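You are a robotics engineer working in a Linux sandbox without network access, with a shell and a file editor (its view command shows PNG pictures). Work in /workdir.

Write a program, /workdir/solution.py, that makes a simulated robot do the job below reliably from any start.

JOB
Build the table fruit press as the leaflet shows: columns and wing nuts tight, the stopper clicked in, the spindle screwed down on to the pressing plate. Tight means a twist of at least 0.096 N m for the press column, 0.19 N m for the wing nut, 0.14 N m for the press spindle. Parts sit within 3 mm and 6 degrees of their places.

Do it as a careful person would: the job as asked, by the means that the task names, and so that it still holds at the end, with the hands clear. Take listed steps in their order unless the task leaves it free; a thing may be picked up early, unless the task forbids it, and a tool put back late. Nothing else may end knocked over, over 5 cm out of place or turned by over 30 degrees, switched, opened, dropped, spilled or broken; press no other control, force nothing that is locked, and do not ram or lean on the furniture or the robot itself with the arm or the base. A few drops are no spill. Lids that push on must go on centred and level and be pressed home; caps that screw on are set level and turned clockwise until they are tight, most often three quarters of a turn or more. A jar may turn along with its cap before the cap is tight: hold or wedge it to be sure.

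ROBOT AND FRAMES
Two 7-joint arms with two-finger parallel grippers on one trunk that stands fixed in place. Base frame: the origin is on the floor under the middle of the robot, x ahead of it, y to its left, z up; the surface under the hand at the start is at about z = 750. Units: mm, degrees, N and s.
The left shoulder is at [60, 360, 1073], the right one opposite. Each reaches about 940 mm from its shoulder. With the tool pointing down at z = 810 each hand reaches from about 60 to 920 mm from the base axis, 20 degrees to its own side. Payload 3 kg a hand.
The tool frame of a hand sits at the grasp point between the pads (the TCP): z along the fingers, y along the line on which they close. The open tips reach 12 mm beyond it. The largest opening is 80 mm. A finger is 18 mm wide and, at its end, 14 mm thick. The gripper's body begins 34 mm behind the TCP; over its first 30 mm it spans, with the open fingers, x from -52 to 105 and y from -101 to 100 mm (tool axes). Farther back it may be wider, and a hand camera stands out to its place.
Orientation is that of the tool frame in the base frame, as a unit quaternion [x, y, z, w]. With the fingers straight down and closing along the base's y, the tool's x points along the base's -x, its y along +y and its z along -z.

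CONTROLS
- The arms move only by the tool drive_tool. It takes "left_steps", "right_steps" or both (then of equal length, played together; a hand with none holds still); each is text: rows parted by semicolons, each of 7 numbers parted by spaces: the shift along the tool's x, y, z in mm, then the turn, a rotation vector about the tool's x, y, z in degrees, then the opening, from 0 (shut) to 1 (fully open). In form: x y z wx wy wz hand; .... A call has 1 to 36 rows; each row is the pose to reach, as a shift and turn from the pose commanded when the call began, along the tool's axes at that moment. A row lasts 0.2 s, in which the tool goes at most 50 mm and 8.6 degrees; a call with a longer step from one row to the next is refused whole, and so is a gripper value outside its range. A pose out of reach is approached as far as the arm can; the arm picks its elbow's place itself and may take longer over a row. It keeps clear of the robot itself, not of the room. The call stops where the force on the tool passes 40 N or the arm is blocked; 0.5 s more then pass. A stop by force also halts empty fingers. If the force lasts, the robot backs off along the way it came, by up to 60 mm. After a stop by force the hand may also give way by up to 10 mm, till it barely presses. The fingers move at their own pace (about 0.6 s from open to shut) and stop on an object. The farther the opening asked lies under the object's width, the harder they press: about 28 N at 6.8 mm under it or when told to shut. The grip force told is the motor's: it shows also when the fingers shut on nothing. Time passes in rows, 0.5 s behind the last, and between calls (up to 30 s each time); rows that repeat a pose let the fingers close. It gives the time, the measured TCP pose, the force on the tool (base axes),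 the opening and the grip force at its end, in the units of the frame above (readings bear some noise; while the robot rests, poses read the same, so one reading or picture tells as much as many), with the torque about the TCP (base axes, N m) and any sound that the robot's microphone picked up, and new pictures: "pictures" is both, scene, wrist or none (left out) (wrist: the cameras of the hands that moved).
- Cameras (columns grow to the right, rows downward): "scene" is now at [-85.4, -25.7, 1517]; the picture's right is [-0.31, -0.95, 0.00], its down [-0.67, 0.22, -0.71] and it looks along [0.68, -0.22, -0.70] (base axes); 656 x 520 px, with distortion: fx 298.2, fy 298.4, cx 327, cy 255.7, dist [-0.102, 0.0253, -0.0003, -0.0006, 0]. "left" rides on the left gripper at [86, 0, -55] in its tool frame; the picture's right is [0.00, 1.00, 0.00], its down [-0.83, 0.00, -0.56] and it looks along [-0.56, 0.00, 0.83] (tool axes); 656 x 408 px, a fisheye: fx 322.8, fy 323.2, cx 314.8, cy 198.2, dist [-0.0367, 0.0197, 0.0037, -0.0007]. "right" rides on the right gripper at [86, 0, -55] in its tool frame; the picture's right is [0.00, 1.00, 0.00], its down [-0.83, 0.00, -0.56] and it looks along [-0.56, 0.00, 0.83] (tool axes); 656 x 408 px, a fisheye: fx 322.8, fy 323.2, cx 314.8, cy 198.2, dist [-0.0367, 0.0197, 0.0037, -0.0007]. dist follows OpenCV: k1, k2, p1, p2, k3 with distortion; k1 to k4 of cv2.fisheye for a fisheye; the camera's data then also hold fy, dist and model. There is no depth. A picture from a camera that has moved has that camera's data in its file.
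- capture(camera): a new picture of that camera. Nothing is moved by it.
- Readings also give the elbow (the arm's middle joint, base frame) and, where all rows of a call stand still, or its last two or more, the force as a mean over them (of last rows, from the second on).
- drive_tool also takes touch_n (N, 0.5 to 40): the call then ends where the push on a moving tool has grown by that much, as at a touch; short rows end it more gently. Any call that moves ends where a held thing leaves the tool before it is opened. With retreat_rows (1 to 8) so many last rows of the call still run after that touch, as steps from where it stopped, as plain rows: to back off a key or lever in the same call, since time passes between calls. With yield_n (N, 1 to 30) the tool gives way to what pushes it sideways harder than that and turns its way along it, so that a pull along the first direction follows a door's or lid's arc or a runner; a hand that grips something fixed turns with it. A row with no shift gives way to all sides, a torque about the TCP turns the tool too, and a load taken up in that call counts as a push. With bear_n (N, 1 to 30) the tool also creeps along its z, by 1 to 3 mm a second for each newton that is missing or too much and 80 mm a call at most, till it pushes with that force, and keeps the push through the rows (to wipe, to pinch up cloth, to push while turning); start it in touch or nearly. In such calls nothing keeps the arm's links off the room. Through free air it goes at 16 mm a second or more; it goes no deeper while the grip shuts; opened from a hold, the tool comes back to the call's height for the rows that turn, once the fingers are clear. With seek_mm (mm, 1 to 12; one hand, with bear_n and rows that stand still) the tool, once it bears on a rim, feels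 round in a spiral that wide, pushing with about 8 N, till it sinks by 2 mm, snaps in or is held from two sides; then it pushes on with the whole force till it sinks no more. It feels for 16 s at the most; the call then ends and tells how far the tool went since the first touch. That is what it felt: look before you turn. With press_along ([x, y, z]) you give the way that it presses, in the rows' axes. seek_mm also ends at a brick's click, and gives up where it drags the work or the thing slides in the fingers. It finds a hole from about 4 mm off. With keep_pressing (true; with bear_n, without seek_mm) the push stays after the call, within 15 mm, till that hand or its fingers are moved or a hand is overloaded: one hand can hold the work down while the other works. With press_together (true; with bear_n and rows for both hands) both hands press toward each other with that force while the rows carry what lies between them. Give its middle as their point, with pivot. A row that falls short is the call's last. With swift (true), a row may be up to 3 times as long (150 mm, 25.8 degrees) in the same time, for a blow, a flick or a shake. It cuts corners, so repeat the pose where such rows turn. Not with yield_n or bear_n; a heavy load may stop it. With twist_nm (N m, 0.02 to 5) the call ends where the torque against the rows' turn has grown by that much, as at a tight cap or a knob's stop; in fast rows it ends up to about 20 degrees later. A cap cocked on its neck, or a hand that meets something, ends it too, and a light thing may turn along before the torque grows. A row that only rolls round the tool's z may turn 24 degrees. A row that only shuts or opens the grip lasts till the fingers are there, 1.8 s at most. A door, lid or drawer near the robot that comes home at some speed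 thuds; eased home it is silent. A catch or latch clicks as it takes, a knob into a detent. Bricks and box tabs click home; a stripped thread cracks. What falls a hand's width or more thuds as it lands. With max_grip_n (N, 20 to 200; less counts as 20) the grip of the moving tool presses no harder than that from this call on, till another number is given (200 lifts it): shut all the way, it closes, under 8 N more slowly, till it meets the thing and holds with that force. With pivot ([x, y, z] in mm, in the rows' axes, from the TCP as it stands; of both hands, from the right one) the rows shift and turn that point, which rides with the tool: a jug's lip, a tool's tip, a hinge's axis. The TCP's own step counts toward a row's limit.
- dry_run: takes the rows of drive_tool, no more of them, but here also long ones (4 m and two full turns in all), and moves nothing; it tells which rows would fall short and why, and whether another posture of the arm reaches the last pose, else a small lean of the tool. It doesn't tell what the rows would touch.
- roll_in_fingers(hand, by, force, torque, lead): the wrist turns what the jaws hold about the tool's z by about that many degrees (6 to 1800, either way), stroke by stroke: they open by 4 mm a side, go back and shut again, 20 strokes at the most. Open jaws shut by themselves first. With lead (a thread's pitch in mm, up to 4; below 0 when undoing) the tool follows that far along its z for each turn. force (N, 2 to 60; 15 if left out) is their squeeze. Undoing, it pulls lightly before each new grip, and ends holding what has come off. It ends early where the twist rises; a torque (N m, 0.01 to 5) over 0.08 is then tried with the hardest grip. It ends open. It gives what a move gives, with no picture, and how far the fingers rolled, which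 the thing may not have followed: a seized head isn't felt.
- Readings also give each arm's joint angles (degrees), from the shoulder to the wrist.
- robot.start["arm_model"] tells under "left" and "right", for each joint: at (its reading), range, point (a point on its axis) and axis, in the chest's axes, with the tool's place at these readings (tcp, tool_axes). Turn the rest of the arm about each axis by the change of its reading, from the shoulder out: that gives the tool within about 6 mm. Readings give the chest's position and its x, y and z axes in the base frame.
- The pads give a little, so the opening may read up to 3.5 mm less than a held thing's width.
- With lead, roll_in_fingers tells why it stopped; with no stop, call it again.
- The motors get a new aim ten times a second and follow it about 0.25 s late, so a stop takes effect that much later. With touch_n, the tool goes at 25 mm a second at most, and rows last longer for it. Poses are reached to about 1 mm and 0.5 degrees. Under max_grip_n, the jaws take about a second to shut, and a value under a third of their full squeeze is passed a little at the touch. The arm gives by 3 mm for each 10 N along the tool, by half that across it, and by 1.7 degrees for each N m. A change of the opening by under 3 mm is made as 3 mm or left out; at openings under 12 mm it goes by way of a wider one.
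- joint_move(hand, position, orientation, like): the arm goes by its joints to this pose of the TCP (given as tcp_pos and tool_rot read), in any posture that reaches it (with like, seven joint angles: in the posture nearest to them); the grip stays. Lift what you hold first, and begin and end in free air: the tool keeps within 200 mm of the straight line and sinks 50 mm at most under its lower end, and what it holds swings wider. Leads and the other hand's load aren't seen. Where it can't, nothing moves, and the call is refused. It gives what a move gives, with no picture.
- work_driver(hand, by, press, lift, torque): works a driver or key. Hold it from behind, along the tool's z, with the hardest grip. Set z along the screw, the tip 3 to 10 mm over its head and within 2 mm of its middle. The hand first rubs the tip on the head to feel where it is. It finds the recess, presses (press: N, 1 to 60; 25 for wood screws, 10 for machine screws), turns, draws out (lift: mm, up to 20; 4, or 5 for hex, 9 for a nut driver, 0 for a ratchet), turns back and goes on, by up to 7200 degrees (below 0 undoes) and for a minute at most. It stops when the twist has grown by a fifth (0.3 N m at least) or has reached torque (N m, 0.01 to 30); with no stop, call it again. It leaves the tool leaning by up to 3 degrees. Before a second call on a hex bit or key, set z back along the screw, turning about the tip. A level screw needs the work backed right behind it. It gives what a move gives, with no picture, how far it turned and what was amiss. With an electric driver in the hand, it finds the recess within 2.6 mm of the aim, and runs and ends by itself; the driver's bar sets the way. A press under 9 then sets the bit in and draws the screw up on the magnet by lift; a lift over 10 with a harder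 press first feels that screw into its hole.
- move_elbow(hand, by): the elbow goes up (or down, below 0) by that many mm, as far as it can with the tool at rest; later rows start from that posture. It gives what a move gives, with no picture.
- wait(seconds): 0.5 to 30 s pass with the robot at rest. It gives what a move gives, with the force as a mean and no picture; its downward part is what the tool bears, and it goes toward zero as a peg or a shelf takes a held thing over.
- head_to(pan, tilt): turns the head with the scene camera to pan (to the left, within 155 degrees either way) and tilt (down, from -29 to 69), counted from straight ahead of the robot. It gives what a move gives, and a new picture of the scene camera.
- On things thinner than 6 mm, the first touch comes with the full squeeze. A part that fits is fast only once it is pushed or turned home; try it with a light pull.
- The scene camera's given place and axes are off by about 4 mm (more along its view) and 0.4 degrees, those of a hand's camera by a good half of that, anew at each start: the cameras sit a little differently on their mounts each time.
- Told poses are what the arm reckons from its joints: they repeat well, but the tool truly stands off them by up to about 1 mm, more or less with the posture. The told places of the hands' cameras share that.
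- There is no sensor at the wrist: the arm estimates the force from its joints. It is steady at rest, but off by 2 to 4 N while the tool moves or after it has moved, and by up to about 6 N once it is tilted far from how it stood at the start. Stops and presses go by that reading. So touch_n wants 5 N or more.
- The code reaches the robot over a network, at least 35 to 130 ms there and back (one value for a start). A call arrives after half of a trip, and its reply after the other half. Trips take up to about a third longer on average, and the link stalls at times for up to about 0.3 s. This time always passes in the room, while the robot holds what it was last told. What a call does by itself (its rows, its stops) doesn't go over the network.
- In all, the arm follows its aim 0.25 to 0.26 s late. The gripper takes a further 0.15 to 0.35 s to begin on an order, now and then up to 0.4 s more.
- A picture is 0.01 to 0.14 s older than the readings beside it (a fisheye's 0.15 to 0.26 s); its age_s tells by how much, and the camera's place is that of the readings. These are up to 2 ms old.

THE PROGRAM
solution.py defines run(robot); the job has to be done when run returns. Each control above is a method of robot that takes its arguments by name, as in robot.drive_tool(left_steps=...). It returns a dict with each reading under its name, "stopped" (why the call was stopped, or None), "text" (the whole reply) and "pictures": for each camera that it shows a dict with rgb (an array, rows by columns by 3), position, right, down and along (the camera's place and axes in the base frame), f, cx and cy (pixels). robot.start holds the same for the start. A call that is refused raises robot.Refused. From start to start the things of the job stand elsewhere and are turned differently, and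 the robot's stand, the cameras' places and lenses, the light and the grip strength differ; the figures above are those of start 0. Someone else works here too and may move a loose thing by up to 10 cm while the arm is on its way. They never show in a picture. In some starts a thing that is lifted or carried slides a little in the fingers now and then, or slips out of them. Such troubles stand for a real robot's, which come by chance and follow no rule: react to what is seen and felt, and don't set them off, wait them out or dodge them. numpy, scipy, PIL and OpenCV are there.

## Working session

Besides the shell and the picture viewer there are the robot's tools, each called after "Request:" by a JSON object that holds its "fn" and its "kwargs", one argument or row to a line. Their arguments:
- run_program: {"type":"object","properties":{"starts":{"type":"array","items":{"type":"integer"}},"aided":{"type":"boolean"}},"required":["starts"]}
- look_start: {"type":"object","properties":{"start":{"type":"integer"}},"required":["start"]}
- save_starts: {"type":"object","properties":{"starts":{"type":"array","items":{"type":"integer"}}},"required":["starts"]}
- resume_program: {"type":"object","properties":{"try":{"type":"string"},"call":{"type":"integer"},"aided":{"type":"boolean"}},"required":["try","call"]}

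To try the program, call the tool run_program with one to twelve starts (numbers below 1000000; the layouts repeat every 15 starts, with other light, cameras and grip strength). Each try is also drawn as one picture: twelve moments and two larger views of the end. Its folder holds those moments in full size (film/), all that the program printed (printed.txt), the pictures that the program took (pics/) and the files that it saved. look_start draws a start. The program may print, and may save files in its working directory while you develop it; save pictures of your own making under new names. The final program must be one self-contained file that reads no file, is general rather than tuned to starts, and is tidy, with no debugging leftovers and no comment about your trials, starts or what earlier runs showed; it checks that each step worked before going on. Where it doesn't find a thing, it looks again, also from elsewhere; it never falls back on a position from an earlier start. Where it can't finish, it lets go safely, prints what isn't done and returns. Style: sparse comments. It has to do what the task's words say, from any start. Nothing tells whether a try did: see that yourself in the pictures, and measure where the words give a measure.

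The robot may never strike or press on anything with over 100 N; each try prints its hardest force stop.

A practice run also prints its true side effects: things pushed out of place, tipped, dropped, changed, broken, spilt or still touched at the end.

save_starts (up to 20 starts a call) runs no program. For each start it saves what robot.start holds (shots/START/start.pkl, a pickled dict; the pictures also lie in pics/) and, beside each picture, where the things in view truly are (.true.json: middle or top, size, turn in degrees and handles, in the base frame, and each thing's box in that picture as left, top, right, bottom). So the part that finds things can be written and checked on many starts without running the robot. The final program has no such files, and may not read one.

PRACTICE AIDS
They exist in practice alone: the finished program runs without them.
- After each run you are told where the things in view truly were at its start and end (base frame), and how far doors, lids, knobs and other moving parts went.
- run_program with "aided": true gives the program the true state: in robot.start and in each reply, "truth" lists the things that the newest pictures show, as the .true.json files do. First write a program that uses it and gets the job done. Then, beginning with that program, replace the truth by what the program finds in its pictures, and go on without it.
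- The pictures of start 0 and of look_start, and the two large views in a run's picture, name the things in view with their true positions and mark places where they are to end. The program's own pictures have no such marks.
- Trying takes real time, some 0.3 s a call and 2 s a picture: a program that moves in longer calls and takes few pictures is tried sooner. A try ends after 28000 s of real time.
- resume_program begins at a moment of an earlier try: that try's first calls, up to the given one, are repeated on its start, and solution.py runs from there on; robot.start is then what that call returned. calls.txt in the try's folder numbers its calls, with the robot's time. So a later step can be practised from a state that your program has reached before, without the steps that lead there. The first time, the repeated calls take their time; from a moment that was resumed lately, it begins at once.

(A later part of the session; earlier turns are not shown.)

```bash
cd /workdir; cat src/35_world.py src/40_plan.py
```

```text
# ---------------------------------------------------------------- the kit

class Grip:
    """Where the middle of the pads meets a part. With no `axis` they may close from any side of it.

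    A `rough` grip serves only to lay the part down elsewhere; a `level` one closes level however the part is rolled.
    """

    def __init__(self, point, axis, width, cost=0.0, rough=False, level=False):
        self.point, self.axis, self.width = np.array(point, float), axis, width
        self.cost, self.rough, self.level = cost, rough, level


class Thread:
    """How far a part sinks and turns till it is tight, and how the fingers get back past its wings."""

    def __init__(self, travel, degrees, stroke, opening, lift=0):
        self.travel, self.degrees, self.stroke, self.opening, self.lift = travel, degrees, stroke, opening, lift


class Kind:
    """A kind of part.

    `rests` are the ways in which it can lie, each with the turn after which it looks the same. `seats` are its
    places on the base and `stands` those on the board, each with the depth by which it enters them.
    """

    def __init__(self, name, shape, rests, grips, seats, stands=(), rounded=False, thread=None, least=0.24):
        self.name, self.shape, self.rests, self.grips = name, shape, rests, grips
        self.seats, self.stands, self.rounded, self.thread, self.least = seats, stands, rounded, thread, least


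class Part(Thing):
    """A part; its pose is None while it is held or lost. `hints` are poses in which it may have been left."""

    def __init__(self, kind, pose=None):
        super().__init__(kind.shape, pose)
        self.kind, self.in_stand = kind, pose is not None
        self.seat, self.fast, self.done = None, False, False
        self.last_seen, self.hints, self.views = None, [], []


LEVEL = np.eye(3)
PINS = [frame((x, -190, 0)) for x in (-15, 50)]
RISERS = frame((150, 0, 10))
KINDS = {kind.name: kind for kind in (
    Kind('stopper', STOPPER, [(turn(X, 86), 360), (turn(X, 180), 0)],
         [Grip((0, 0, 31.5), None, 17.5), Grip((0, 0, 34), None, 17.5, 0.4), Grip((0, 0, 36), None, 17.5, 1.2),
          Grip((0, 0, 24), None, 17, 1, rough=True), Grip((0, 0, 13), None, 15.4, 1, rough=True),
          Grip((0, 0, 19.2), Z, 38.4, 2, rough=True)],
         seats=[(frame((-71, 0, 18.5)), 5.8)], stands=[(frame((-90, -190, 5.3)), 7)], rounded=True),
    Kind('column', COLUMN, [(LEVEL, 0), (SIDEWAYS, 360)],
         [Grip((0, 0, 94), None, 15.7), Grip((0, 0, 75), None, 15.7, rough=True)],
         seats=[(frame((0, y, 40)), 9.5) for y in (-105, 105)], stands=[(pin, 8) for pin in PINS],
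         rounded=True, thread=Thread(4.5, 1100, 300, 25), least=0.18),
    Kind('slat', SLAT, [(turn(Y, 90), 180), (SIDEWAYS, 180), (LEVEL, 180)],
         [Grip((0, 0, 78), X, 8.4), Grip((0, 0, 72), Y, 22.6, 1, rough=True), Grip((0, 0, 66), X, 8.4, 1, rough=True)],
         seats=[(moved(pocket, 24 * Z), 16) for pocket in POCKETS], stands=[(slot, 13.5) for slot in SLOTS]),
    Kind('hoop', HOOP, [(LEVEL, 180)],
         [Grip((x, 0, 13), Y, 13.6) for x in (-70, 70)]
         + [Grip(53 * heading(a) + 13 * Z, heading(a), 15.5, 2, rough=True) for a in (45, 90, 135, 225, 270, 315)],
         seats=[(frame((0, 0, 93)), 16)], least=0.3),
    Kind('plate', PLATE, [(LEVEL, 0), (turn(X, 107), 360)],
         [Grip((0, 0, 84), None, 27.8), Grip((0, 0, 90), None, 27.8, 0.5), Grip((0, 0, 55), None, 27.8, 1, rough=True)],
         seats=[(frame((0, 0, 24)), 16)], rounded=True, least=0.3),
    Kind('bar', BAR, [(LEVEL, 180), (turn(Y, 90), 360)],
         [Grip((0, 0, 13), X, 30), Grip((0, 25, 9), Z, 18, 2, rough=True)]
         + [Grip((0, y, 13), X, 30, abs(y) / 30, rough=abs(y) > 80) for y in (-100, -72, 72, 100)],
         seats=[(frame((0, 0, 133)), 30)]),
    Kind('nut', NUT, [(LEVEL, 180), (turn(X, 124), 360), (SIDEWAYS, 360)],
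         [Grip((0, 0, 10.7), Y, 16.1), Grip((0, 0, 13.5), X, 38.4, 1, rough=True, level=True)]
         + [Grip((x, 0, 17), Y, 3.5, 3, rough=True) for x in (-18.5, 18.5)],
         seats=[(frame((0, y, 157.7)), 5.3) for y in (-105, 105)], thread=Thread(6.7, 2190, 180, 45)),
    Kind('spindle', SPINDLE, [(turn(X, 86), 360)],
         [Grip((0, 0, 72), Y, 19.5)] + [Grip((0, 0, z), None, 11.5, (44 - z) / 9, rough=True) for z in (44, 38, 28, 18)]
         + [Grip((x, 0, 71.7), axis, 9.6, 3, rough=True) for x in (-28, 28) for axis in (Y, Z)],
         seats=[(frame((0, 0, 136)), 19)], stands=[(frame((-15, -305, 1)), 25)], thread=Thread(13, 1300, 180, 32, 22)))}


# ---------------------------------------------------------------- the table top

@functools.lru_cache(100)
def footprint(shape, pose_bytes):
    """The top of a shape at each millimetre, as pieces of a height map."""
    pose, patches = np.frombuffer(pose_bytes).reshape(4, 4), []
    for points, planes in zip(shape.pieces, shape.planes @ inverse(pose)):
        cells = carry(pose, points)[:, :2] - Relief.CORNER
        low = np.clip(cells.min(0) - 5, 0, Relief.SIZE).astype(int)
        high = np.clip(cells.max(0) + 6, 0, Relief.SIZE).astype(int)
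        x, y = (np.arange(low[k], high[k], dtype=np.float32) + Relief.CORNER[k] for k in (0, 1))
        top, bottom = np.inf, -np.inf
        for a, b, c, d in np.unique(planes, axis=0).tolist():
            level = -(a * x[:, None] + b * y + d) / (c if abs(c) > 1e-4 else 1e-4)
            top, bottom = (np.minimum(top, level), bottom) if c > -1e-4 else (top, np.maximum(bottom, level))
        patches.append((np.s_[low[0]:high[0], low[1]:high[1]], np.where(top >= bottom, top, 0)))
    return patches


class Relief:
    """A height map of things, which can be read with the things widened or narrowed."""
    CORNER, SIZE = (300, -900), (900, 1800)

    def __init__(self, things):
        self.maps = {0: np.zeros(self.SIZE, np.float32)}
        for thing in things:
            for cells, top in footprint(thing.shape, thing.pose.tobytes()):
                np.maximum(self.maps[0][cells], top, out=self.maps[0][cells])

    def height(self, points, widen=0):
        if widen not in self.maps:
            form = cv2.MORPH_ELLIPSE if abs(widen) < 10 else cv2.MORPH_RECT
            kernel = cv2.getStructuringElement(form, (2 * abs(widen) + 1,) * 2)
            self.maps[widen] = (cv2.dilate if widen > 0 else cv2.erode)(self.maps[0], kernel)
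        return self.maps[widen][tuple(np.clip(points[..., k] - self.CORNER[k] + 0.5, 0, self.SIZE[k] - 1).astype(int)
                                      for k in (0, 1))]

    def rise(self, points, widen=0):
        """How far the points have to rise to be clear."""
        return (self.height(points, widen) - points[..., 2]).max(-1)


def oddness(views, things, points):
    """How thickly unexplained edges lie about each point of the table, in the views that show it."""
    levels = []
    for view in views:
        uv, distance = view.project(points), norm(points - view.eye, axis=1)
        bare = view.cover([thing for thing in things if thing.shape is TABLE], 0) & ~view.hidden
        bare &= ~view.cover([thing for thing in things if isinstance(thing, Part)], 2)
        shown = view.inside(uv, 12) & bare[view.cell(uv)] & (distance < 480)
        dense = cv2.GaussianBlur((view.strange.any(0) & bare).astype(np.float32), (0, 0), 9)
        levels.append(np.where(shown, np.minimum(dense[view.cell(uv)], 0.1), np.nan))
    count = np.isfinite(levels).sum(0)
    return (np.nansum(np.sqrt(levels), 0) / (count + 0.5)) ** 2


def guesses(kind, at, views, ground):
    """Likely poses of a part near a point, resting on the ground, the best first, and whether that is uneven."""
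    shape, found = kind.shape, []
    step = 1.2 + shape.radius / 17
    shifts = grid(*[step * np.arange(-7, 8)] * 2)
    around = np.array([heading(a) for a in range(0, 360, 30)])
    slope = np.clip(ground.height(at + 0.8 * shape.radius * around), at[2] - 14, at[2] + 14) @ around
    leans = [LEVEL]
    if norm(slope) > 8:
        leans += [turn(unit(np.cross(slope, Z)), share * np.degrees(12 / shape.radius)) for share in (0.4, 0.8, 1.2)]
    for (rest, period), lean in itertools.product(kind.rests, leans):
        for yaw in range(0, max(period, 1), 12):
            rot = lean @ turn(Z, yaw) @ rest
            pose = frame(at - rot @ shape.middle, rot)
            points = carry(pose, shape.points[::len(shape.points) // 80 + 1])
            rise = ground.rise(points + shifts[:, None], -3)
            scores = sweep(shape, moved(pose, np.median(rise) * Z), shifts + np.outer(rise - np.median(rise), Z),
                           views, 0.7 * step)
            best = scores.argmax()
            found.append((scores[best], moved(pose, shifts[best] + rise[best] * Z)))
    return sorted(found, key=lambda guess: -guess[0]), len(leans) > 1


def polish(kind, pose, views, things, uneven):
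    """Fits a resting part from a rough pose. Gives the agreement and the pose."""
    shape, lean = kind.shape, 8 if uneven else 1
    spread = (4, 4, 3 if uneven else 1, lean, lean, 10)
    pose = fit(shape, pose, views, things, spread, reaches=(7, 5, 4, 3))
    if not kind.rounded:
        pose = slide(shape, [spun(pose, Z, a) for a in range(0, 180, 5)], np.zeros((1, 3)), views, 1.2)
    pose = fit(shape, pose, views, things, spread, reaches=(4, 3, 2, 2))
    taken = any(norm(carry(pose, shape.middle) - thing.middle) < 9 for thing in things if thing.shape is shape)
    return 0 if taken else agreement(shape, pose, views, things), pose


def grounded(shape, pose, ground):
    """A pose that is all but level, or all but on the ground, made so."""
    if tilt(pose) < 4 and np.ptp(ground.height(carry(pose, shape.points))) < 1:
        pose = spun(pose, between(Z, -downward(pose)), 1, shape.middle)
    rise = ground.rise(carry(pose, shape.points), -2)
    return moved(pose, rise * Z) if abs(rise) < 2.5 else pose


def locate(kind, views, things, near=None, reach=1000, hints=()):
    """How well the views show a part that is not among the things, and in which pose."""
    for view in views:
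        view.explain(things)
    shape = kind.shape
    best = max([(0, None)] + [polish(kind, hint, views, things, True) for hint in hints], key=lambda one: one[0])
    ground = Relief([thing for thing in things if not isinstance(thing, Part)])
    points = grid(np.arange(310, 1150, 5), np.arange(-890, 890, 5))
    points[:, 2] = ground.height(points, 6)
    points = points[(points[:, 2] > 0) & (Relief([t for t in things if t.shape is LEAFLET]).height(points) == 0)]
    if near is not None:
        points = points[norm((points - near)[:, :2], axis=1) < reach]
    heat = oddness(views, things, points + 8 * Z)
    for _ in range(10):
        if not len(heat) or heat.max() < 0.004 or best[0] > kind.least + 0.09:
            break
        at = points[heat.argmax()]
        for _ in range(3):
            close = norm((points - at)[:, :2], axis=1) < 1.2 * shape.radius
            at = heat[close] ** 2 @ points[close] / (heat[close] ** 2).sum()
        heat[heat.argmax()] = 0
        heat[norm((points - at)[:, :2], axis=1) < 8 + 0.6 * shape.radius] = 0
        at[2] = ground.height(at)
        sharp = sorted((view for view in views if view.shows(at + 8 * Z)), key=lambda view: norm(view.eye - at))[:4]
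        likely, uneven = guesses(kind, at, sharp, ground)
        for score, pose in likely[:4]:
            if score > 0.5 * kind.least:
                best = max(best, polish(kind, pose, sharp, things, uneven), key=lambda one: one[0])
    return best[0], None if best[1] is None else grounded(shape, best[1], ground)


# ---------------------------------------------------------------- planning

Grasp = collections.namedtuple('Grasp', 'pose opening width short cost rough')
Goal = collections.namedtuple('Goal', 'host local depth cost')
Leg = collections.namedtuple('Leg', 'cost arm grasp source goal')
BACK = frame(-35 * Z)
MOST_LEAN = 63


def skin(low, high, step):
    """Points on the faces of a box."""
    lines = [np.linspace(a, b, int(np.ceil((b - a) / step)) + 1) for a, b in zip(low, high)]
    points = np.stack(np.meshgrid(*lines), -1).reshape(-1, 3)
    return points[(np.isclose(points, low) | np.isclose(points, high)).any(1)]


BODY = np.concatenate([skin(piece.min(0), piece.max(0), 17) for piece in PALM.pieces + CAMERA.pieces])
TIP = np.concatenate([skin((-9, 0, -7), (9, 14, 12), 6.4)] + [
    skin((-10, inner, z), (10, outer, z), 10) for z, inner, outer in ((-13, 2, 18), (-19, 4, 22), (-25, 5, 26), (-32, 8, 26))])
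FACE = skin((-7, 0, -4.5), (7, 0, 10.5), 1.3)


def tips(gap):
    return carry(np.array(fingers(gap)), TIP).reshape(-1, 3)


def meets(shape, points, margin=0):
    points = points[((points > shape.points.min(0) - 2) & (points < shape.points.max(0) + 2)).all(1)]
    return ((shape.planes[..., :3] @ points.T + shape.planes[..., 3:]).max(1) < margin).any()


def holds(shape, grasp):
    """Whether both pads meet the part, and nothing else of the hand does."""
    coming = np.concatenate([np.r_[tips(grasp.opening), BODY] - back * Z for back in (0, 12, 24)])
    pads = [carry(grasp.pose @ finger, FACE) for finger in fingers(grasp.width - 4)]
    return (all(meets(shape, pad) for pad in pads) and not meets(shape, carry(grasp.pose, coming), 1.5)
            and not meets(shape, carry(grasp.pose, tips(grasp.width + 1.5))))


def grasps(kind, down):
    """The ways to take a part that rests with this direction of it downward, as tool poses in its frame."""
    found, lying = [], abs(down[2]) < 0.9
    for grip, sign, skew in itertools.product(kind.grips, (1, -1), (0, -8, 8, -16, 16)):
        y = sign * (grip.axis if grip.axis is not None else unit(np.cross(Z, down)) if lying else Y)
        if grip.level and abs(dot(y, down)) < 0.5:
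            y = turn(down, skew) @ unit(y - dot(y, down) * down)
        elif skew:
            continue
        below = unit(down - dot(down, y) * y)
        low = (kind.shape.points @ down).max() - grip.point @ down < 35
        for pitch in np.arange(-180, 180, 7.5):
            z = turn(y, pitch) @ (unit(y[2] * y - Z) if abs(y[2]) < 0.5 else below)
            if dot(z, down) < np.cos(np.radians(MOST_LEAN)) or abs(dot(y, down)) > 0.65:
                continue
            for short, spare in itertools.product((0, 2, 4, 6, 7.5, 9) if low or lying else (0, 3), (12, 7)):
                pose = frame(grip.point - short * below - 3 * z, np.array([np.cross(y, z), y, z]).T)
                cost = grip.cost + 0.1 * short + (short / 7) ** 4 + 0.8 * (spare < 12) + abs(skew) / 6
                rough = grip.rough or bool(kind.thread and (pitch or short))
                found.append(Grasp(pose, grip.width + spare, grip.width, short, cost, rough))
    return found


def strain(arm, tools, relief, lift=0):
    """What tool poses cost the arm: infinite where it can't take them, also when lifted."""
    far, bend, roll, joints = arm.posture(tools)
    raised = tools.copy()
    raised[:, 2, 3] += lift
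    far = np.maximum(far, arm.posture(raised)[0])
    cost = (np.degrees(np.arccos(np.clip(-tools[:, 2, 2], -1, 1))) / 35) ** 2 + abs(roll) / 900
    for value, easy, scale, most in ((far, 690, 22, 716), (bend, 5, 22, 45), (abs(roll), 135, 16, 158)):
        cost += np.where(value < most, (np.maximum(value - easy, 0) / scale) ** 2, np.inf)
    for pose in arm.shunned:
        cost += 4 * (norm(tools[:, :3, 3] - pose[:3, 3], axis=1) < 30) * ((tools[:, :3, :3] * pose[:3, :3]).sum((1, 2)) > 2.9)
    return np.where(relief.rise(joints, 40) < -55, cost, np.inf)


def charge(cost, tools, relief, checks):
    """Adds to the cost of each pose at which points of the hand come too near to things."""
    for points, widen, margin, price in checks:
        live = np.flatnonzero(np.isfinite(cost))
        for some in np.array_split(live, len(live) * len(points) // 400000 + 1):
            cost[some] += np.where(relief.rise(carry(tools[some], points), widen) > -margin, price, 0)
    return cost


def sight(relief, targets, tools):
    """Whether the way from each target to the hand's camera is free."""
    way = carry(tools, LENS[None, :3, 3]) - targets[:, None]
    return relief.rise(targets[:, None] + way * np.linspace(0.08, 0.8, 19)[:, None]) < 0


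def prices(arm, options, poses, wanted, relief, lift):
    """The cost of holding a part with each grasp at each pose, for the wanted pairs."""
    table = np.full((len(options), len(poses)), np.inf)
    hands, lift = np.array([option.pose for option in options]), np.broadcast_to(lift, len(poses))
    wanted = wanted & (hands[:, :3, 2] @ -poses[:, 2, :3].T > np.cos(np.radians(MOST_LEAN)))
    sizes = np.array([(option.opening, option.width) for option in options])
    for opening, width in np.unique(sizes, axis=0):
        rows, columns = np.nonzero(wanted & (sizes == (opening, width)).all(1)[:, None])
        near = np.r_[tips(opening), tips(width)[::3]]
        checks = ((BODY[::11], 9, 5, np.inf), (near[::9], 2, 1, np.inf), (near, 2, 1, np.inf), (BODY, 9, 5, np.inf),
                  (carry(BACK, near[::3]), 5, 1, np.inf), (carry(BACK, BODY), 9, 5, np.inf),
                  (near[::2], 5, 1, 0.6), (BODY[::3], 18, 12, 0.6))
        for first in range(0, len(rows), 20000):
            row, column = rows[first:first + 20000], columns[first:first + 20000]
            tools = poses[column] @ hands[row]
            cost = charge(strain(arm, tools, relief, lift[column]), tools, relief, checks)
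            table[row, column] = cost + 0.4 * ~sight(relief, poses[column, :3, 3] + 25 * Z, moved_up(tools, 25))
    return table


def moved_up(poses, by):
    return frame(by * Z) @ poses


def legs(arms, kind, sources, goals, here, there):
    """For each of the poses in which a part may rest, the cheapest way to one of the goals, or None."""
    options, best = grasps(kind, downward(sources[0])), [None] * len(sources)
    if not options or not goals:
        return best
    sources, targets = np.array(sources), np.array([goal.host.pose @ goal.local for goal in goals])
    final = np.array([goal.host.shape is BASE for goal in goals])
    allowed = ~np.outer([option.rough for option in options], final)
    for arm in arms:
        probe = prices(arm, options, sources, allowed.any(1)[:, None], here, 30) if len(sources) < 50 else None
        leave = prices(arm, options, targets, allowed if probe is None else allowed & np.isfinite(probe).any(1)[:, None],
                       there, np.where(final, 90, 30)) + [goal.cost for goal in goals]
        live = [np.isfinite(row).any() and holds(kind.shape, option) for option, row in zip(options, leave)]
        take = prices(arm, options, sources, np.array(live)[:, None], here, 30) if probe is None else probe
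        total = take + np.where(live, leave.min(1) + [option.cost for option in options], np.inf)[:, None]
        total += norm(sources[:, :3, 3] - arm.pose[:3, 3], axis=1) / 1200
        for source, option in enumerate(total.argmin(0)):
            if total[option, source] < (best[source].cost if best[source] else np.inf):
                best[source] = Leg(total[option, source], arm, options[option], sources[source],
                                   goals[leave[option].argmin()])
    return best


def takings(part):
    """The poses in which a part may be gripped as if it stood so, each with a cost."""
    if part.kind.rounded:
        return [(spun(part.pose, Z, a), 0) for a in range(0, 360, 15)]
    skews = (0, -4, 4, -8, 8, -11, 11, -14, 14) if part.shape is BAR else (0,)
    return [(spun(part.pose, Y, a, (0, 0, 13)), abs(a) / 4) for a in skews]


def places(kind, host, holes, others):
    """Goals at those of the seats or stands that are empty."""
    step = 15 if kind.rounded or kind.thread else 180
    return [Goal(host, spun(local, Z, a), depth, 0) for local, depth in holes for a in range(0, 360, step)
            if all(norm((host.pose @ local - thing.pose)[:3, 3]) > 15 for thing in others if thing.shape is kind.shape)]


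def nearest_rest(kind, rest, down):
    """A way to rest, spun about the part's axis to come nearest to how it rests now."""
    return max((rest @ turn(Z, a) for a in range(0, 360, 3 if kind.rounded else 180)), key=lambda rot: -rot[2] @ down)


def spots(kind, rest, board, relief, near, avoid=None):
    """Goals on bare, flat ground."""
    shape, found = kind.shape, []
    cloud = np.concatenate([scale * (shape.points[::len(shape.points) // 70 + 1] - shape.middle) for scale in (1, 0.6, 0.2)])
    centres = grid(np.arange(-122, 160, 35), np.arange(-490, 491, 35))
    for yaw in range(0, 360, 30):
        rot = turn(Z, yaw) @ rest
        points = carry(board.pose, centres[:, None] + cloud @ rot.T)
        top = relief.height(points, 12).max(1)
        flat = (top - relief.height(points, -6).min(1) < 0.7) & (abs(top - board.pose[2, 3] + 6) < 7)
        if avoid is not None:
            flat &= norm((points - avoid)[..., :2], axis=2).min(1) > 120
        costs = norm((points.mean(1) - near)[:, :2], axis=1) / 400
        costs += sum(0.5 * (relief.height(points, widen).max(1) > top + 13) for widen in (22, 40))
        for centre, level, cost in zip(centres[flat], top[flat] - board.pose[2, 3], costs[flat]):
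            pose = at_height(frame(centre - rot @ shape.middle, rot), level - (shape.points @ rot[2]).min())
            found.append(Goal(board, pose, 0, cost))
    return found


def leaning(kind, goals, down):
    """The goals, and the same with the part let go while it still leans towards how it rested before."""
    found = list(goals)
    if goals and not goals[0].depth:
        first = goals[0].local
        way, points = between(downward(first), down), kind.shape.points
        for angle in {min(most, norm(way)) for most in (12, 24, 34)}:
            if angle > 1:
                lean = spun(np.eye(4), unit(way), -angle, kind.shape.middle)
                rise = frame((carry(first, points)[:, 2].min() - carry(first @ lean, points)[:, 2].min()) * Z)
                found += [goal._replace(local=rise @ goal.local @ lean, cost=goal.cost + (angle / 19) ** 2) for goal in goals]
    return found


def route(arms, part, base, board, now, later, direct=True, avoid=None):
    """The first leg of the cheapest way to a seat, by way of stands or bare ground if need be.

    The things stand as in `now` for that leg and as in `later` for those after it.
    """
    kind, down = part.kind, downward(part.pose)
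    here, there, both = Relief(now), Relief(later), Relief(now + later)
    sources, extras = zip(*takings(part))
    rests = [LEVEL] if kind.shape in (HOOP, PLATE, BAR, NUT) else []
    rests += [rest for rest, _ in kind.rests if rest[2, 2] < 0.9 and (not rests or down[2] > -0.7)][:1]
    stations = [functools.partial(places, kind, board, kind.stands, now)] * bool(kind.stands) + [
        functools.partial(spots, kind, nearest_rest(kind, rest, down), board, both, part.middle, avoid) for rest in rests]
    onward = places(kind, base, kind.seats, later)
    goals, best = onward if direct else [], None
    for station in [list] + stations:
        stops = station()
        if stops:
            ways = legs(arms, kind, [board.pose @ stop.local for stop in stops], onward, there, there)
            stops = [stop._replace(cost=stop.cost + way.cost + 3) for stop, way in zip(stops, ways) if way]
            goals = leaning(kind, sorted(stops, key=lambda stop: stop.cost)[:700], down)
            onward = onward + goals
        for leg, extra in zip(legs(arms, kind, sources, goals, here, here), extras):
            if leg and (not best or leg.cost + extra < best.cost):
                best = leg._replace(cost=leg.cost + extra)
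        if best and best.cost < 10:
            break
        goals = []
    return best


def viewpoint(arm, target, distance, relief, earlier):
    """The best pose, and its cost, from which the hand's camera sees a point other than as in the earlier views."""
    tools, costs = [], []
    for yaw, lean, farther in itertools.product(range(0, 360, 15), (0, 17, 34), (1, 1.2, 1.5)):
        rot = turn(Z, yaw) @ turn(Y, lean) @ DOWN
        along = rot @ LENS[:3, 2]
        tools.append(frame(target - farther * distance * along - rot @ LENS[:3, 3], rot))
        alike = sum(max(0, 1 - norm(between(unit(target - view.eye), along)) / 50) for view in earlier)
        costs.append(4 * (farther - 1) + 4 * alike)
    tools = np.array(tools)
    costs += strain(arm, tools, relief) + abs(arm.posture(tools)[2] - arm.posture(arm.aim)[2]) / 250
    costs += 3 * ~sight(relief, np.tile(target + 4 * Z, (len(tools), 1)), tools)
    costs = charge(costs, tools, relief, [(np.r_[tips(80), BODY][::2], 22, 18, np.inf)])
    return costs.min(), tools[costs.argmin()]


def overpass(arm, start, goal, relief, points):
    """The two corners of a way up, across and down that keeps the points clear of things."""
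    level = max(start[2, 3], goal[2, 3])
    poses = np.array([at_height(start, level)] + arm.steps(at_height(start, level), [at_height(goal, level)], 20, 8))
    cloud = carry(poses, points)
    rise = max(0, relief.rise(cloud, 22).max() + 18, relief.rise(arm.posture(poses)[3], 40).max() + 60)
    if norm((goal - start)[:2, 3]) > 60:
        rise = max(rise, 880 - cloud[..., 2].min())
    return [arm.in_reach(at_height(pose, level + rise)) for pose in (start, goal)]
```

```bash
cd /workdir; sed -n 1,300p src/50_job.py
```

```text
# ---------------------------------------------------------------- the job

SURVEY = {'right': [(170, -20), (130, -190), (130, -360), (20, -470), (-90, -350), (-90, -190), (-130, -20)],
          'left': [(-50, 280), (-100, 150), (130, 130), (130, 330), (-50, 300)]}
PECKS = [(0, 0), (0, 1.3), (0, -1.3), (1.2, 0), (-1.2, 0), (1.2, 1.5), (-1.2, 1.5), (-1.2, -1.5), (1.2, -1.5),
         (0, 2.8), (0, -2.8)]


class Job:
    def __init__(self, robot):
        self.robot = robot
        self.right, self.left = self.arms = Arm(robot, 'right'), Arm(robot, 'left')
        self.base = self.board = self.leaflet = None
        self.fixed, self.parts = [], []

    def things(self, *but):
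        return [thing for thing in self.fixed + self.parts if thing.pose is not None and thing not in but]

    # Moving and looking

    def park(self, arm):
        home = upright((380, np.copysign(540, arm.shoulder[1]), 1100), 0)
        if norm((arm.pose - home)[:3, 3]) > 30:
            self.go(arm, home, arm.opening)

    def go(self, arm, goal, opening):
        """Goes up, across and down, as high as the things on the way ask for."""
        points = np.r_[tips(max(opening, arm.opening, arm.gap)), BODY][::2]
        if arm.load:
            points = np.r_[points, carry(arm.hold, arm.load.shape.points[::3])]
        pace = (45, 15) if arm.load else (70, 19)
        for _ in range(2):
            up, over = overpass(arm, arm.aim, goal, Relief(self.things()), points)
            rising = arm.steps(arm.aim, [up, up], *pace) if up[2, 3] > arm.aim[2, 3] + 2 else []
            poses = arm.steps(up, [over, over, goal] if over[2, 3] > goal[2, 3] + 2 else [goal], *pace) + [goal] * 2
            if arm.drive(rising + poses, [arm.opening] * len(rising) + [opening] * len(poses), swift=True):
                miss = inverse(arm.aim) @ arm.pose
                arm.aim = arm.aim @ nudge(0.5 * np.r_[miss[:3, 3], rotvec(miss[:3, :3])])
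                return
            if arm.stopped:
                break
        arm.shunned.append(goal)
        raise Trouble('the %s arm did not get there' % arm.side)

    def travel(self, arm, goal, opening):
        self.park(self.left if arm is self.right else self.right)
        self.go(arm, goal, opening)

    def look(self, target, count=1, distance=200, arms=None, earlier=()):
        """Views of a point from several sides."""
        views, relief = [], Relief(self.things())
        for _ in range(count):
            choices = [(*viewpoint(arm, target, distance, relief, [*earlier, *views]), arm) for arm in arms or self.arms]
            cost, pose, arm = min(choices, key=lambda one: one[0] + norm((one[1] - one[2].pose)[:3, 3]) / 300)
            if np.isfinite(cost):
                self.travel(arm, pose, 80)
                views.append(arm.view())
        return views

    def survey(self, arm, earlier=()):
        views = []
        for x, y in SURVEY[arm.side]:
            target = carry(self.board.pose, (x, y, 8))
            near = [view for view in [*earlier, *views] if norm(view.project(target) - view.centre) < 60]
            views += self.look(target, 1, 250, [arm], near)
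        return views

    # Finding things

    def lay_out(self, board):
        """Puts down what the kit has at set places on its board."""
        self.board = Thing(BOARD, board)
        self.fixed = [self.base, self.board, self.leaflet, Thing(LABEL, board), Thing(TABLE, board @ frame((-174, 0, -12)))]
        homes = {'column': PINS, 'slat': SLOTS[::-1], 'bar': [RISERS], 'nut': [None] * 2}
        self.parts = [Part(kind, None if home is None else board @ home)
                      for kind in KINDS.values() for home in homes.get(kind.name, [None])]

    def find_bench(self):
        picture = self.robot.start['pictures']['scene']
        for pan in (-10, -35, 15, None):
            scene = View(picture)
            at, score = red_disc(scene, 795)
            if score > 0.5:
                break
            if pan is None:
                raise Trouble('the base of the press is not in sight')
            for arm in self.arms:
                self.park(arm)
            picture = self.robot.head_to(pan=pan, tilt=45)['pictures']['scene']
        self.base, self.leaflet = Thing(BASE, frame((*at[:2], 762))), Thing(LEAFLET, None)
        self.lay_out(self.base.pose)
        scene.explain(self.things())
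        turns = [spun(self.base.pose @ frame((265, 0, -12)), Z, a) for a in range(-24, 25, 3)]
        pose = slide(LEAFLET, turns, grid(np.arange(-70, 71, 10), np.arange(-400, 401, 10)), [scene], 8)
        self.leaflet.pose = fit(LEAFLET, pose, [scene], [], (20, 20, 0.1, 0.1, 0.1, 5), pose, (8, 6, 4, 3))

    def measure_base(self):
        """Finds the base and the mounting error of the right hand's camera together."""
        views = []
        for _ in range(3):
            views += self.look(carry(self.base.pose, 30 * Z), 4, 235, [self.right], views)
            find_fingers(views)
            for view in views:
                view.explain([])
            turns = [spun(self.base.pose, Z, a) for a in range(-8, 9, 4)]
            pose = slide(BASE, turns, grid(*[np.arange(-40, 41, 4)] * 2), views, 4)
            spread = (10, 10, 8, 0.01, 0.01, 5)
            pose = fit(BASE, pose, views, [], spread, pose, (8, 6, 4), None, 500)
            pose = fit(BASE, pose, views, [], spread, pose, (4, 3, 3, 2, 2), LENS_SPREAD, 500)
            if agreement(BASE, pose, views, []) > 0.2:
                self.base.pose, self.right.lens = pose, inverse(views[0].told) @ views[0].pose
                self.lay_out(pose)
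                return views
        raise Trouble('the base of the press is not clear to see')

    def take_stock(self):
        self.find_bench()
        views = self.measure_base() + self.survey(self.right)
        board = self.board.pose
        self.lay_out(fit(BOARD, board, views, self.things(self.board), (1.5, 1.5, 0.01, 0.01, 0.01, 1), board, most=800))
        lefts = self.survey(self.left)
        find_fingers(lefts)
        fit(BOARD, self.board.pose, lefts, self.things(self.board), (0.5, 0.5, 0.5, 0.01, 0.01, 0.1), self.board.pose,
            (6, 4, 3, 2, 2), LENS_SPREAD, 800)
        self.left.lens = inverse(lefts[0].told) @ lefts[0].pose
        views += lefts
        self.leaflet.pose = fit(LEAFLET, self.leaflet.pose, views, self.things(self.leaflet), (10, 10, 0.1, 0.1, 0.1, 3),
                                self.leaflet.pose, (10, 8, 6, 4, 3))
        for name in ('hoop', 'plate', 'spindle', 'nut', 'stopper'):
            for part in self.of_kind(name):
                score, pose = locate(part.kind, views, self.things())
                if score > part.kind.least:
                    part.pose = pose
                elif pose is not None:
                    part.last_seen = carry(pose, part.shape.middle)

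    def of_kind(self, name):
        return [part for part in self.parts if part.kind.name == name]

    def find(self, part):
        """Looks closely at a part where it is thought to be, and else searches the table for it."""
        kind, earlier = part.kind, []
        near = part.last_seen if part.pose is None else part.middle
        part.in_stand = False
        for search in range(3):
            if search or near is None:
                earlier += self.survey(self.right, earlier) + self.survey(self.left, earlier)
                pose = locate(kind, earlier[-12:], self.things(part))[1]
                near = None if pose is None else carry(pose, kind.shape.middle)
            for count in (2, 3) * (near is not None):
                part.views = self.look(near, count)
                hints = part.hints + [part.pose] * (part.pose is not None)
                score, pose = locate(kind, part.views, self.things(part), near, 160, hints)
                if score > 0.6 * kind.least:
                    way, near = norm(carry(pose, kind.shape.middle) - near), carry(pose, kind.shape.middle)
                    part.pose, part.last_seen = pose if score > kind.least else None, near
                    if score > kind.least and way < 30:
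                        part.hints, part.seat = [], self.seat_under(part)
                        return
            part.pose = None
        raise Trouble('it is not to be found')

    def seat_under(self, part):
        """The free seat in which a part stands, if any."""
        goals = places(part.kind, self.base, part.kind.seats, self.things(part))
        return next((goal for goal in goals if norm((self.base.pose @ goal.local - part.pose)[:2, 3]) < 3
                     and abs(rotvec((inverse(self.base.pose @ goal.local) @ part.pose)[:3, :3])[2]) < 9
                     and self.sits(part, goal, False)), None)

    def sits(self, part, goal, home):
        """Whether a part's pose is that of its seat: right home, or else on the way there."""
        seat, kind = self.base.pose @ goal.local, part.kind
        travel = kind.thread.travel if kind.thread else 0
        height, lean = (part.pose - seat)[2, 3] + travel, norm(between(part.pose[:3, 2], seat[:3, 2]))
        turned = 0 if kind.rounded or kind.thread else wrap(bearing(part.pose[:3, 0]) - bearing(seat[:3, 0]), 180)
        slack = 0 if home else travel + 1 + 3 * (kind.shape is STOPPER)
        return (-3.5 < height < 2.2 + slack and lean < (4.5 if home or not slack > 1 else 12) and abs(turned) < 5
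                and norm((part.pose - seat)[:2, 3]) < (2.5 if home else 4))

    def inspect(self, part, views):
        """Sets the pose of a part that was put in its seat to what the views show; tells whether they show it."""
        seat, kind = self.base.pose @ part.seat.local, part.kind
        pose = frame((*seat[:2, 3], part.pose[2, 3]), turn(Z, bearing(part.pose[:3, 0])))
        rivals = [pose] + [spun(pose, heading(a), lean) for lean in (5, 10, 18) for a in range(0, 360, 45)]
        if not kind.rounded:
            rivals += [spun(pose, Z, a) for a in (range(-90, 90, 5) if kind.thread else range(-20, 21, 4))]
        rises = np.outer(np.arange(-6, part.seat.depth + 8, 1.5), Z)
        score, part.pose = refit(part.shape, pose, views, self.things(part), (0.5, 0.5, 2, 1.5, 1.5, 3),
                                 frame(pose[:3, 3]), rivals, rises)
        if score < 0.5 * kind.least:
            part.pose = pose
        return score >= 0.5 * kind.least

    # Carrying parts

    def plan(self, part, later=None, **options):
        """The next leg for a part, one that the arm is known to get through."""
        for _ in range(5):
            now = self.things(part)
            leg = route(self.arms, part, self.base, self.board, now, later or now, **options)
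            if not leg:
                return None
            self.park(self.left if leg.arm is self.right else self.right)
            ends = [leg.source @ leg.grasp.pose, leg.goal.host.pose @ leg.goal.local @ leg.grasp.pose]
            ways = [[leg.arm.in_reach(at_height(end, 980)), end] for end in ends]
            if leg.arm.can_pass(ways[0] + ways[0][:1] + ways[1]):
                return leg
            leg.arm.shunned.append(ends[leg.arm.can_pass(ways[0])])
        return None

    def pick(self, part, leg):
        arm, grasp = leg.arm, leg.grasp
        taking = inverse(part.pose) @ leg.source @ grasp.pose
        self.travel(arm, part.pose @ taking @ BACK, grasp.opening)
        view, others = arm.view(), self.things(part)
        spread = (1.5, 1.5, 0.3, 1.5, 1.5, 2) if part.in_stand else (2, 2, 0.7, 1.5, 1.5, 4)
        pose = fit(part.shape, part.pose, [view] + part.views, others, spread, frame(part.pose[:3, 3]), (6, 4, 3, 2))
        view.explain(others)
        if agreement(part.shape, pose, [view], others) < 0.5 * part.kind.least:
            raise Trouble('it is no longer where it was')
        part.pose = pose
        tool = pose @ taking
        arm.move(tool @ frame(-24 * Z))
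        arm.settle(tool @ frame(-24 * Z), within=0.7)
        if arm.feel((tool - arm.pose)[:3, 3], 7):
            if norm((tool - arm.pose)[:3, 3]) > 2.5:
                arm.shunned.append(tool)
                raise Trouble('the fingers met something')
            arm.shift(0.7 * Z)
        else:
            arm.settle(tool, within=0.6)
            if grasp.short > 7 and arm.feel(-2.5 * Z, 6):
                arm.shift(0.7 * Z)
        arm.fingers(0)
        if not -4 < arm.gap - grasp.width < 2.5:
            arm.shunned.append(tool)
            arm.fingers(grasp.opening)
            raise Trouble('the fingers did not shut on it')
        slip = inverse(arm.pose) @ tool
        arm.hold = nudge(np.r_[slip[:3, 3] * [1, 0, 1], rotvec(slip[:3, :3]) * Y]) @ inverse(grasp.pose)
        arm.load, arm.grasp = part, grasp
        part.pose, part.hints, part.views, part.in_stand, part.fast = None, [pose], [], False, False
        arm.shift(24 * Z, step=12)

    def see_load(self, arm, goal):
        """Measures how the part sits in the fingers and where its goal is; tells how much that changed."""
        view, shape, host = arm.view(), arm.load.shape, goal.host
        before = (host.pose @ goal.local - arm.pose @ arm.hold)[:3, 3]
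        pads, pose = arm.pose @ frame(3 * Z), arm.pose @ arm.hold
        if goal.depth:
            host.pose = fit(host.shape, host.pose, [view], self.things(host) + [Thing(shape, pose)],
                            (1.5, 1.5, 0.01, 0.01, 0.01, 0.7), host.pose, (6, 4, 3, 2), most=600)
        rivals = [spun(pads, Y, a) @ inverse(pads) @ pose for a in (0, -3, 3, -6, 6, -10, 10, -14, 14, -19, 19, -25, 25)]
        slides = grid(*[np.arange(-9, 9.1, 1.5)] * 2) @ pads[:3, [0, 2, 1]].T
        score, pose = refit(shape, pose, [view], self.things(), (0.5, 0.3, 0.4, 0.3, 1, 0.3), pads, rivals, slides)
        if score > 0.4 * arm.load.kind.least:
            arm.hold = inverse(arm.pose) @ pose
        return norm((host.pose @ goal.local - arm.pose @ arm.hold)[:3, 3] - before)

    @staticmethod
    def above(arm, goal, height, aside=(0, 0)):
        """The tool pose that holds the part this high over its goal."""
        return moved(goal.host.pose @ goal.local @ frame((*aside, 0)), height * Z) @ inverse(arm.hold)

    @staticmethod
    def left_to_go(arm, goal):
        return (arm.pose @ arm.hold - goal.host.pose @ goal.local)[2, 3]

    def enter(self, arm, goal):
        """Lowers the part into its goal, feeling for the way in; tells whether it went in."""
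        kind = arm.load.kind
        force = 22 if kind.shape is STOPPER and goal.host is self.base else 6
        pecking = kind.shape in (STOPPER, SLAT)
        height = goal.depth + 3
        for aside in PECKS if pecking else PECKS[:1] * 3:
            pose = self.above(arm, goal, height, aside)
            arm.move(pose, step=15)
            arm.settle(pose, arm.hold[:3, 3])
            arm.feel(-(height + (4 if goal.depth else 8)) * Z, force)
            if goal.depth and self.left_to_go(arm, goal) > 0.6 * goal.depth and not pecking:
                arm.bear(8, seek_mm=3)
            if not goal.depth or self.left_to_go(arm, goal) < 0.6 * goal.depth:
                if goal.depth and self.left_to_go(arm, goal) > 1.5:
                    arm.feel(-(self.left_to_go(arm, goal) + 3) * Z, max(force, 10))
                return True
            height = self.left_to_go(arm, goal) + 2.5
            if height > goal.depth + 12:
                break
        return False

    def put(self, arm, goal):
        cloud = carry(goal.host.pose @ goal.local, arm.load.shape.points)
        low = goal.depth + 10
        high = max(low, Relief(self.things()).rise(cloud, 9) + 10)
        self.travel(arm, self.above(arm, goal, high), 0)
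        for _ in range(3):
            for _ in range(3):
                change = self.see_load(arm, goal)
```

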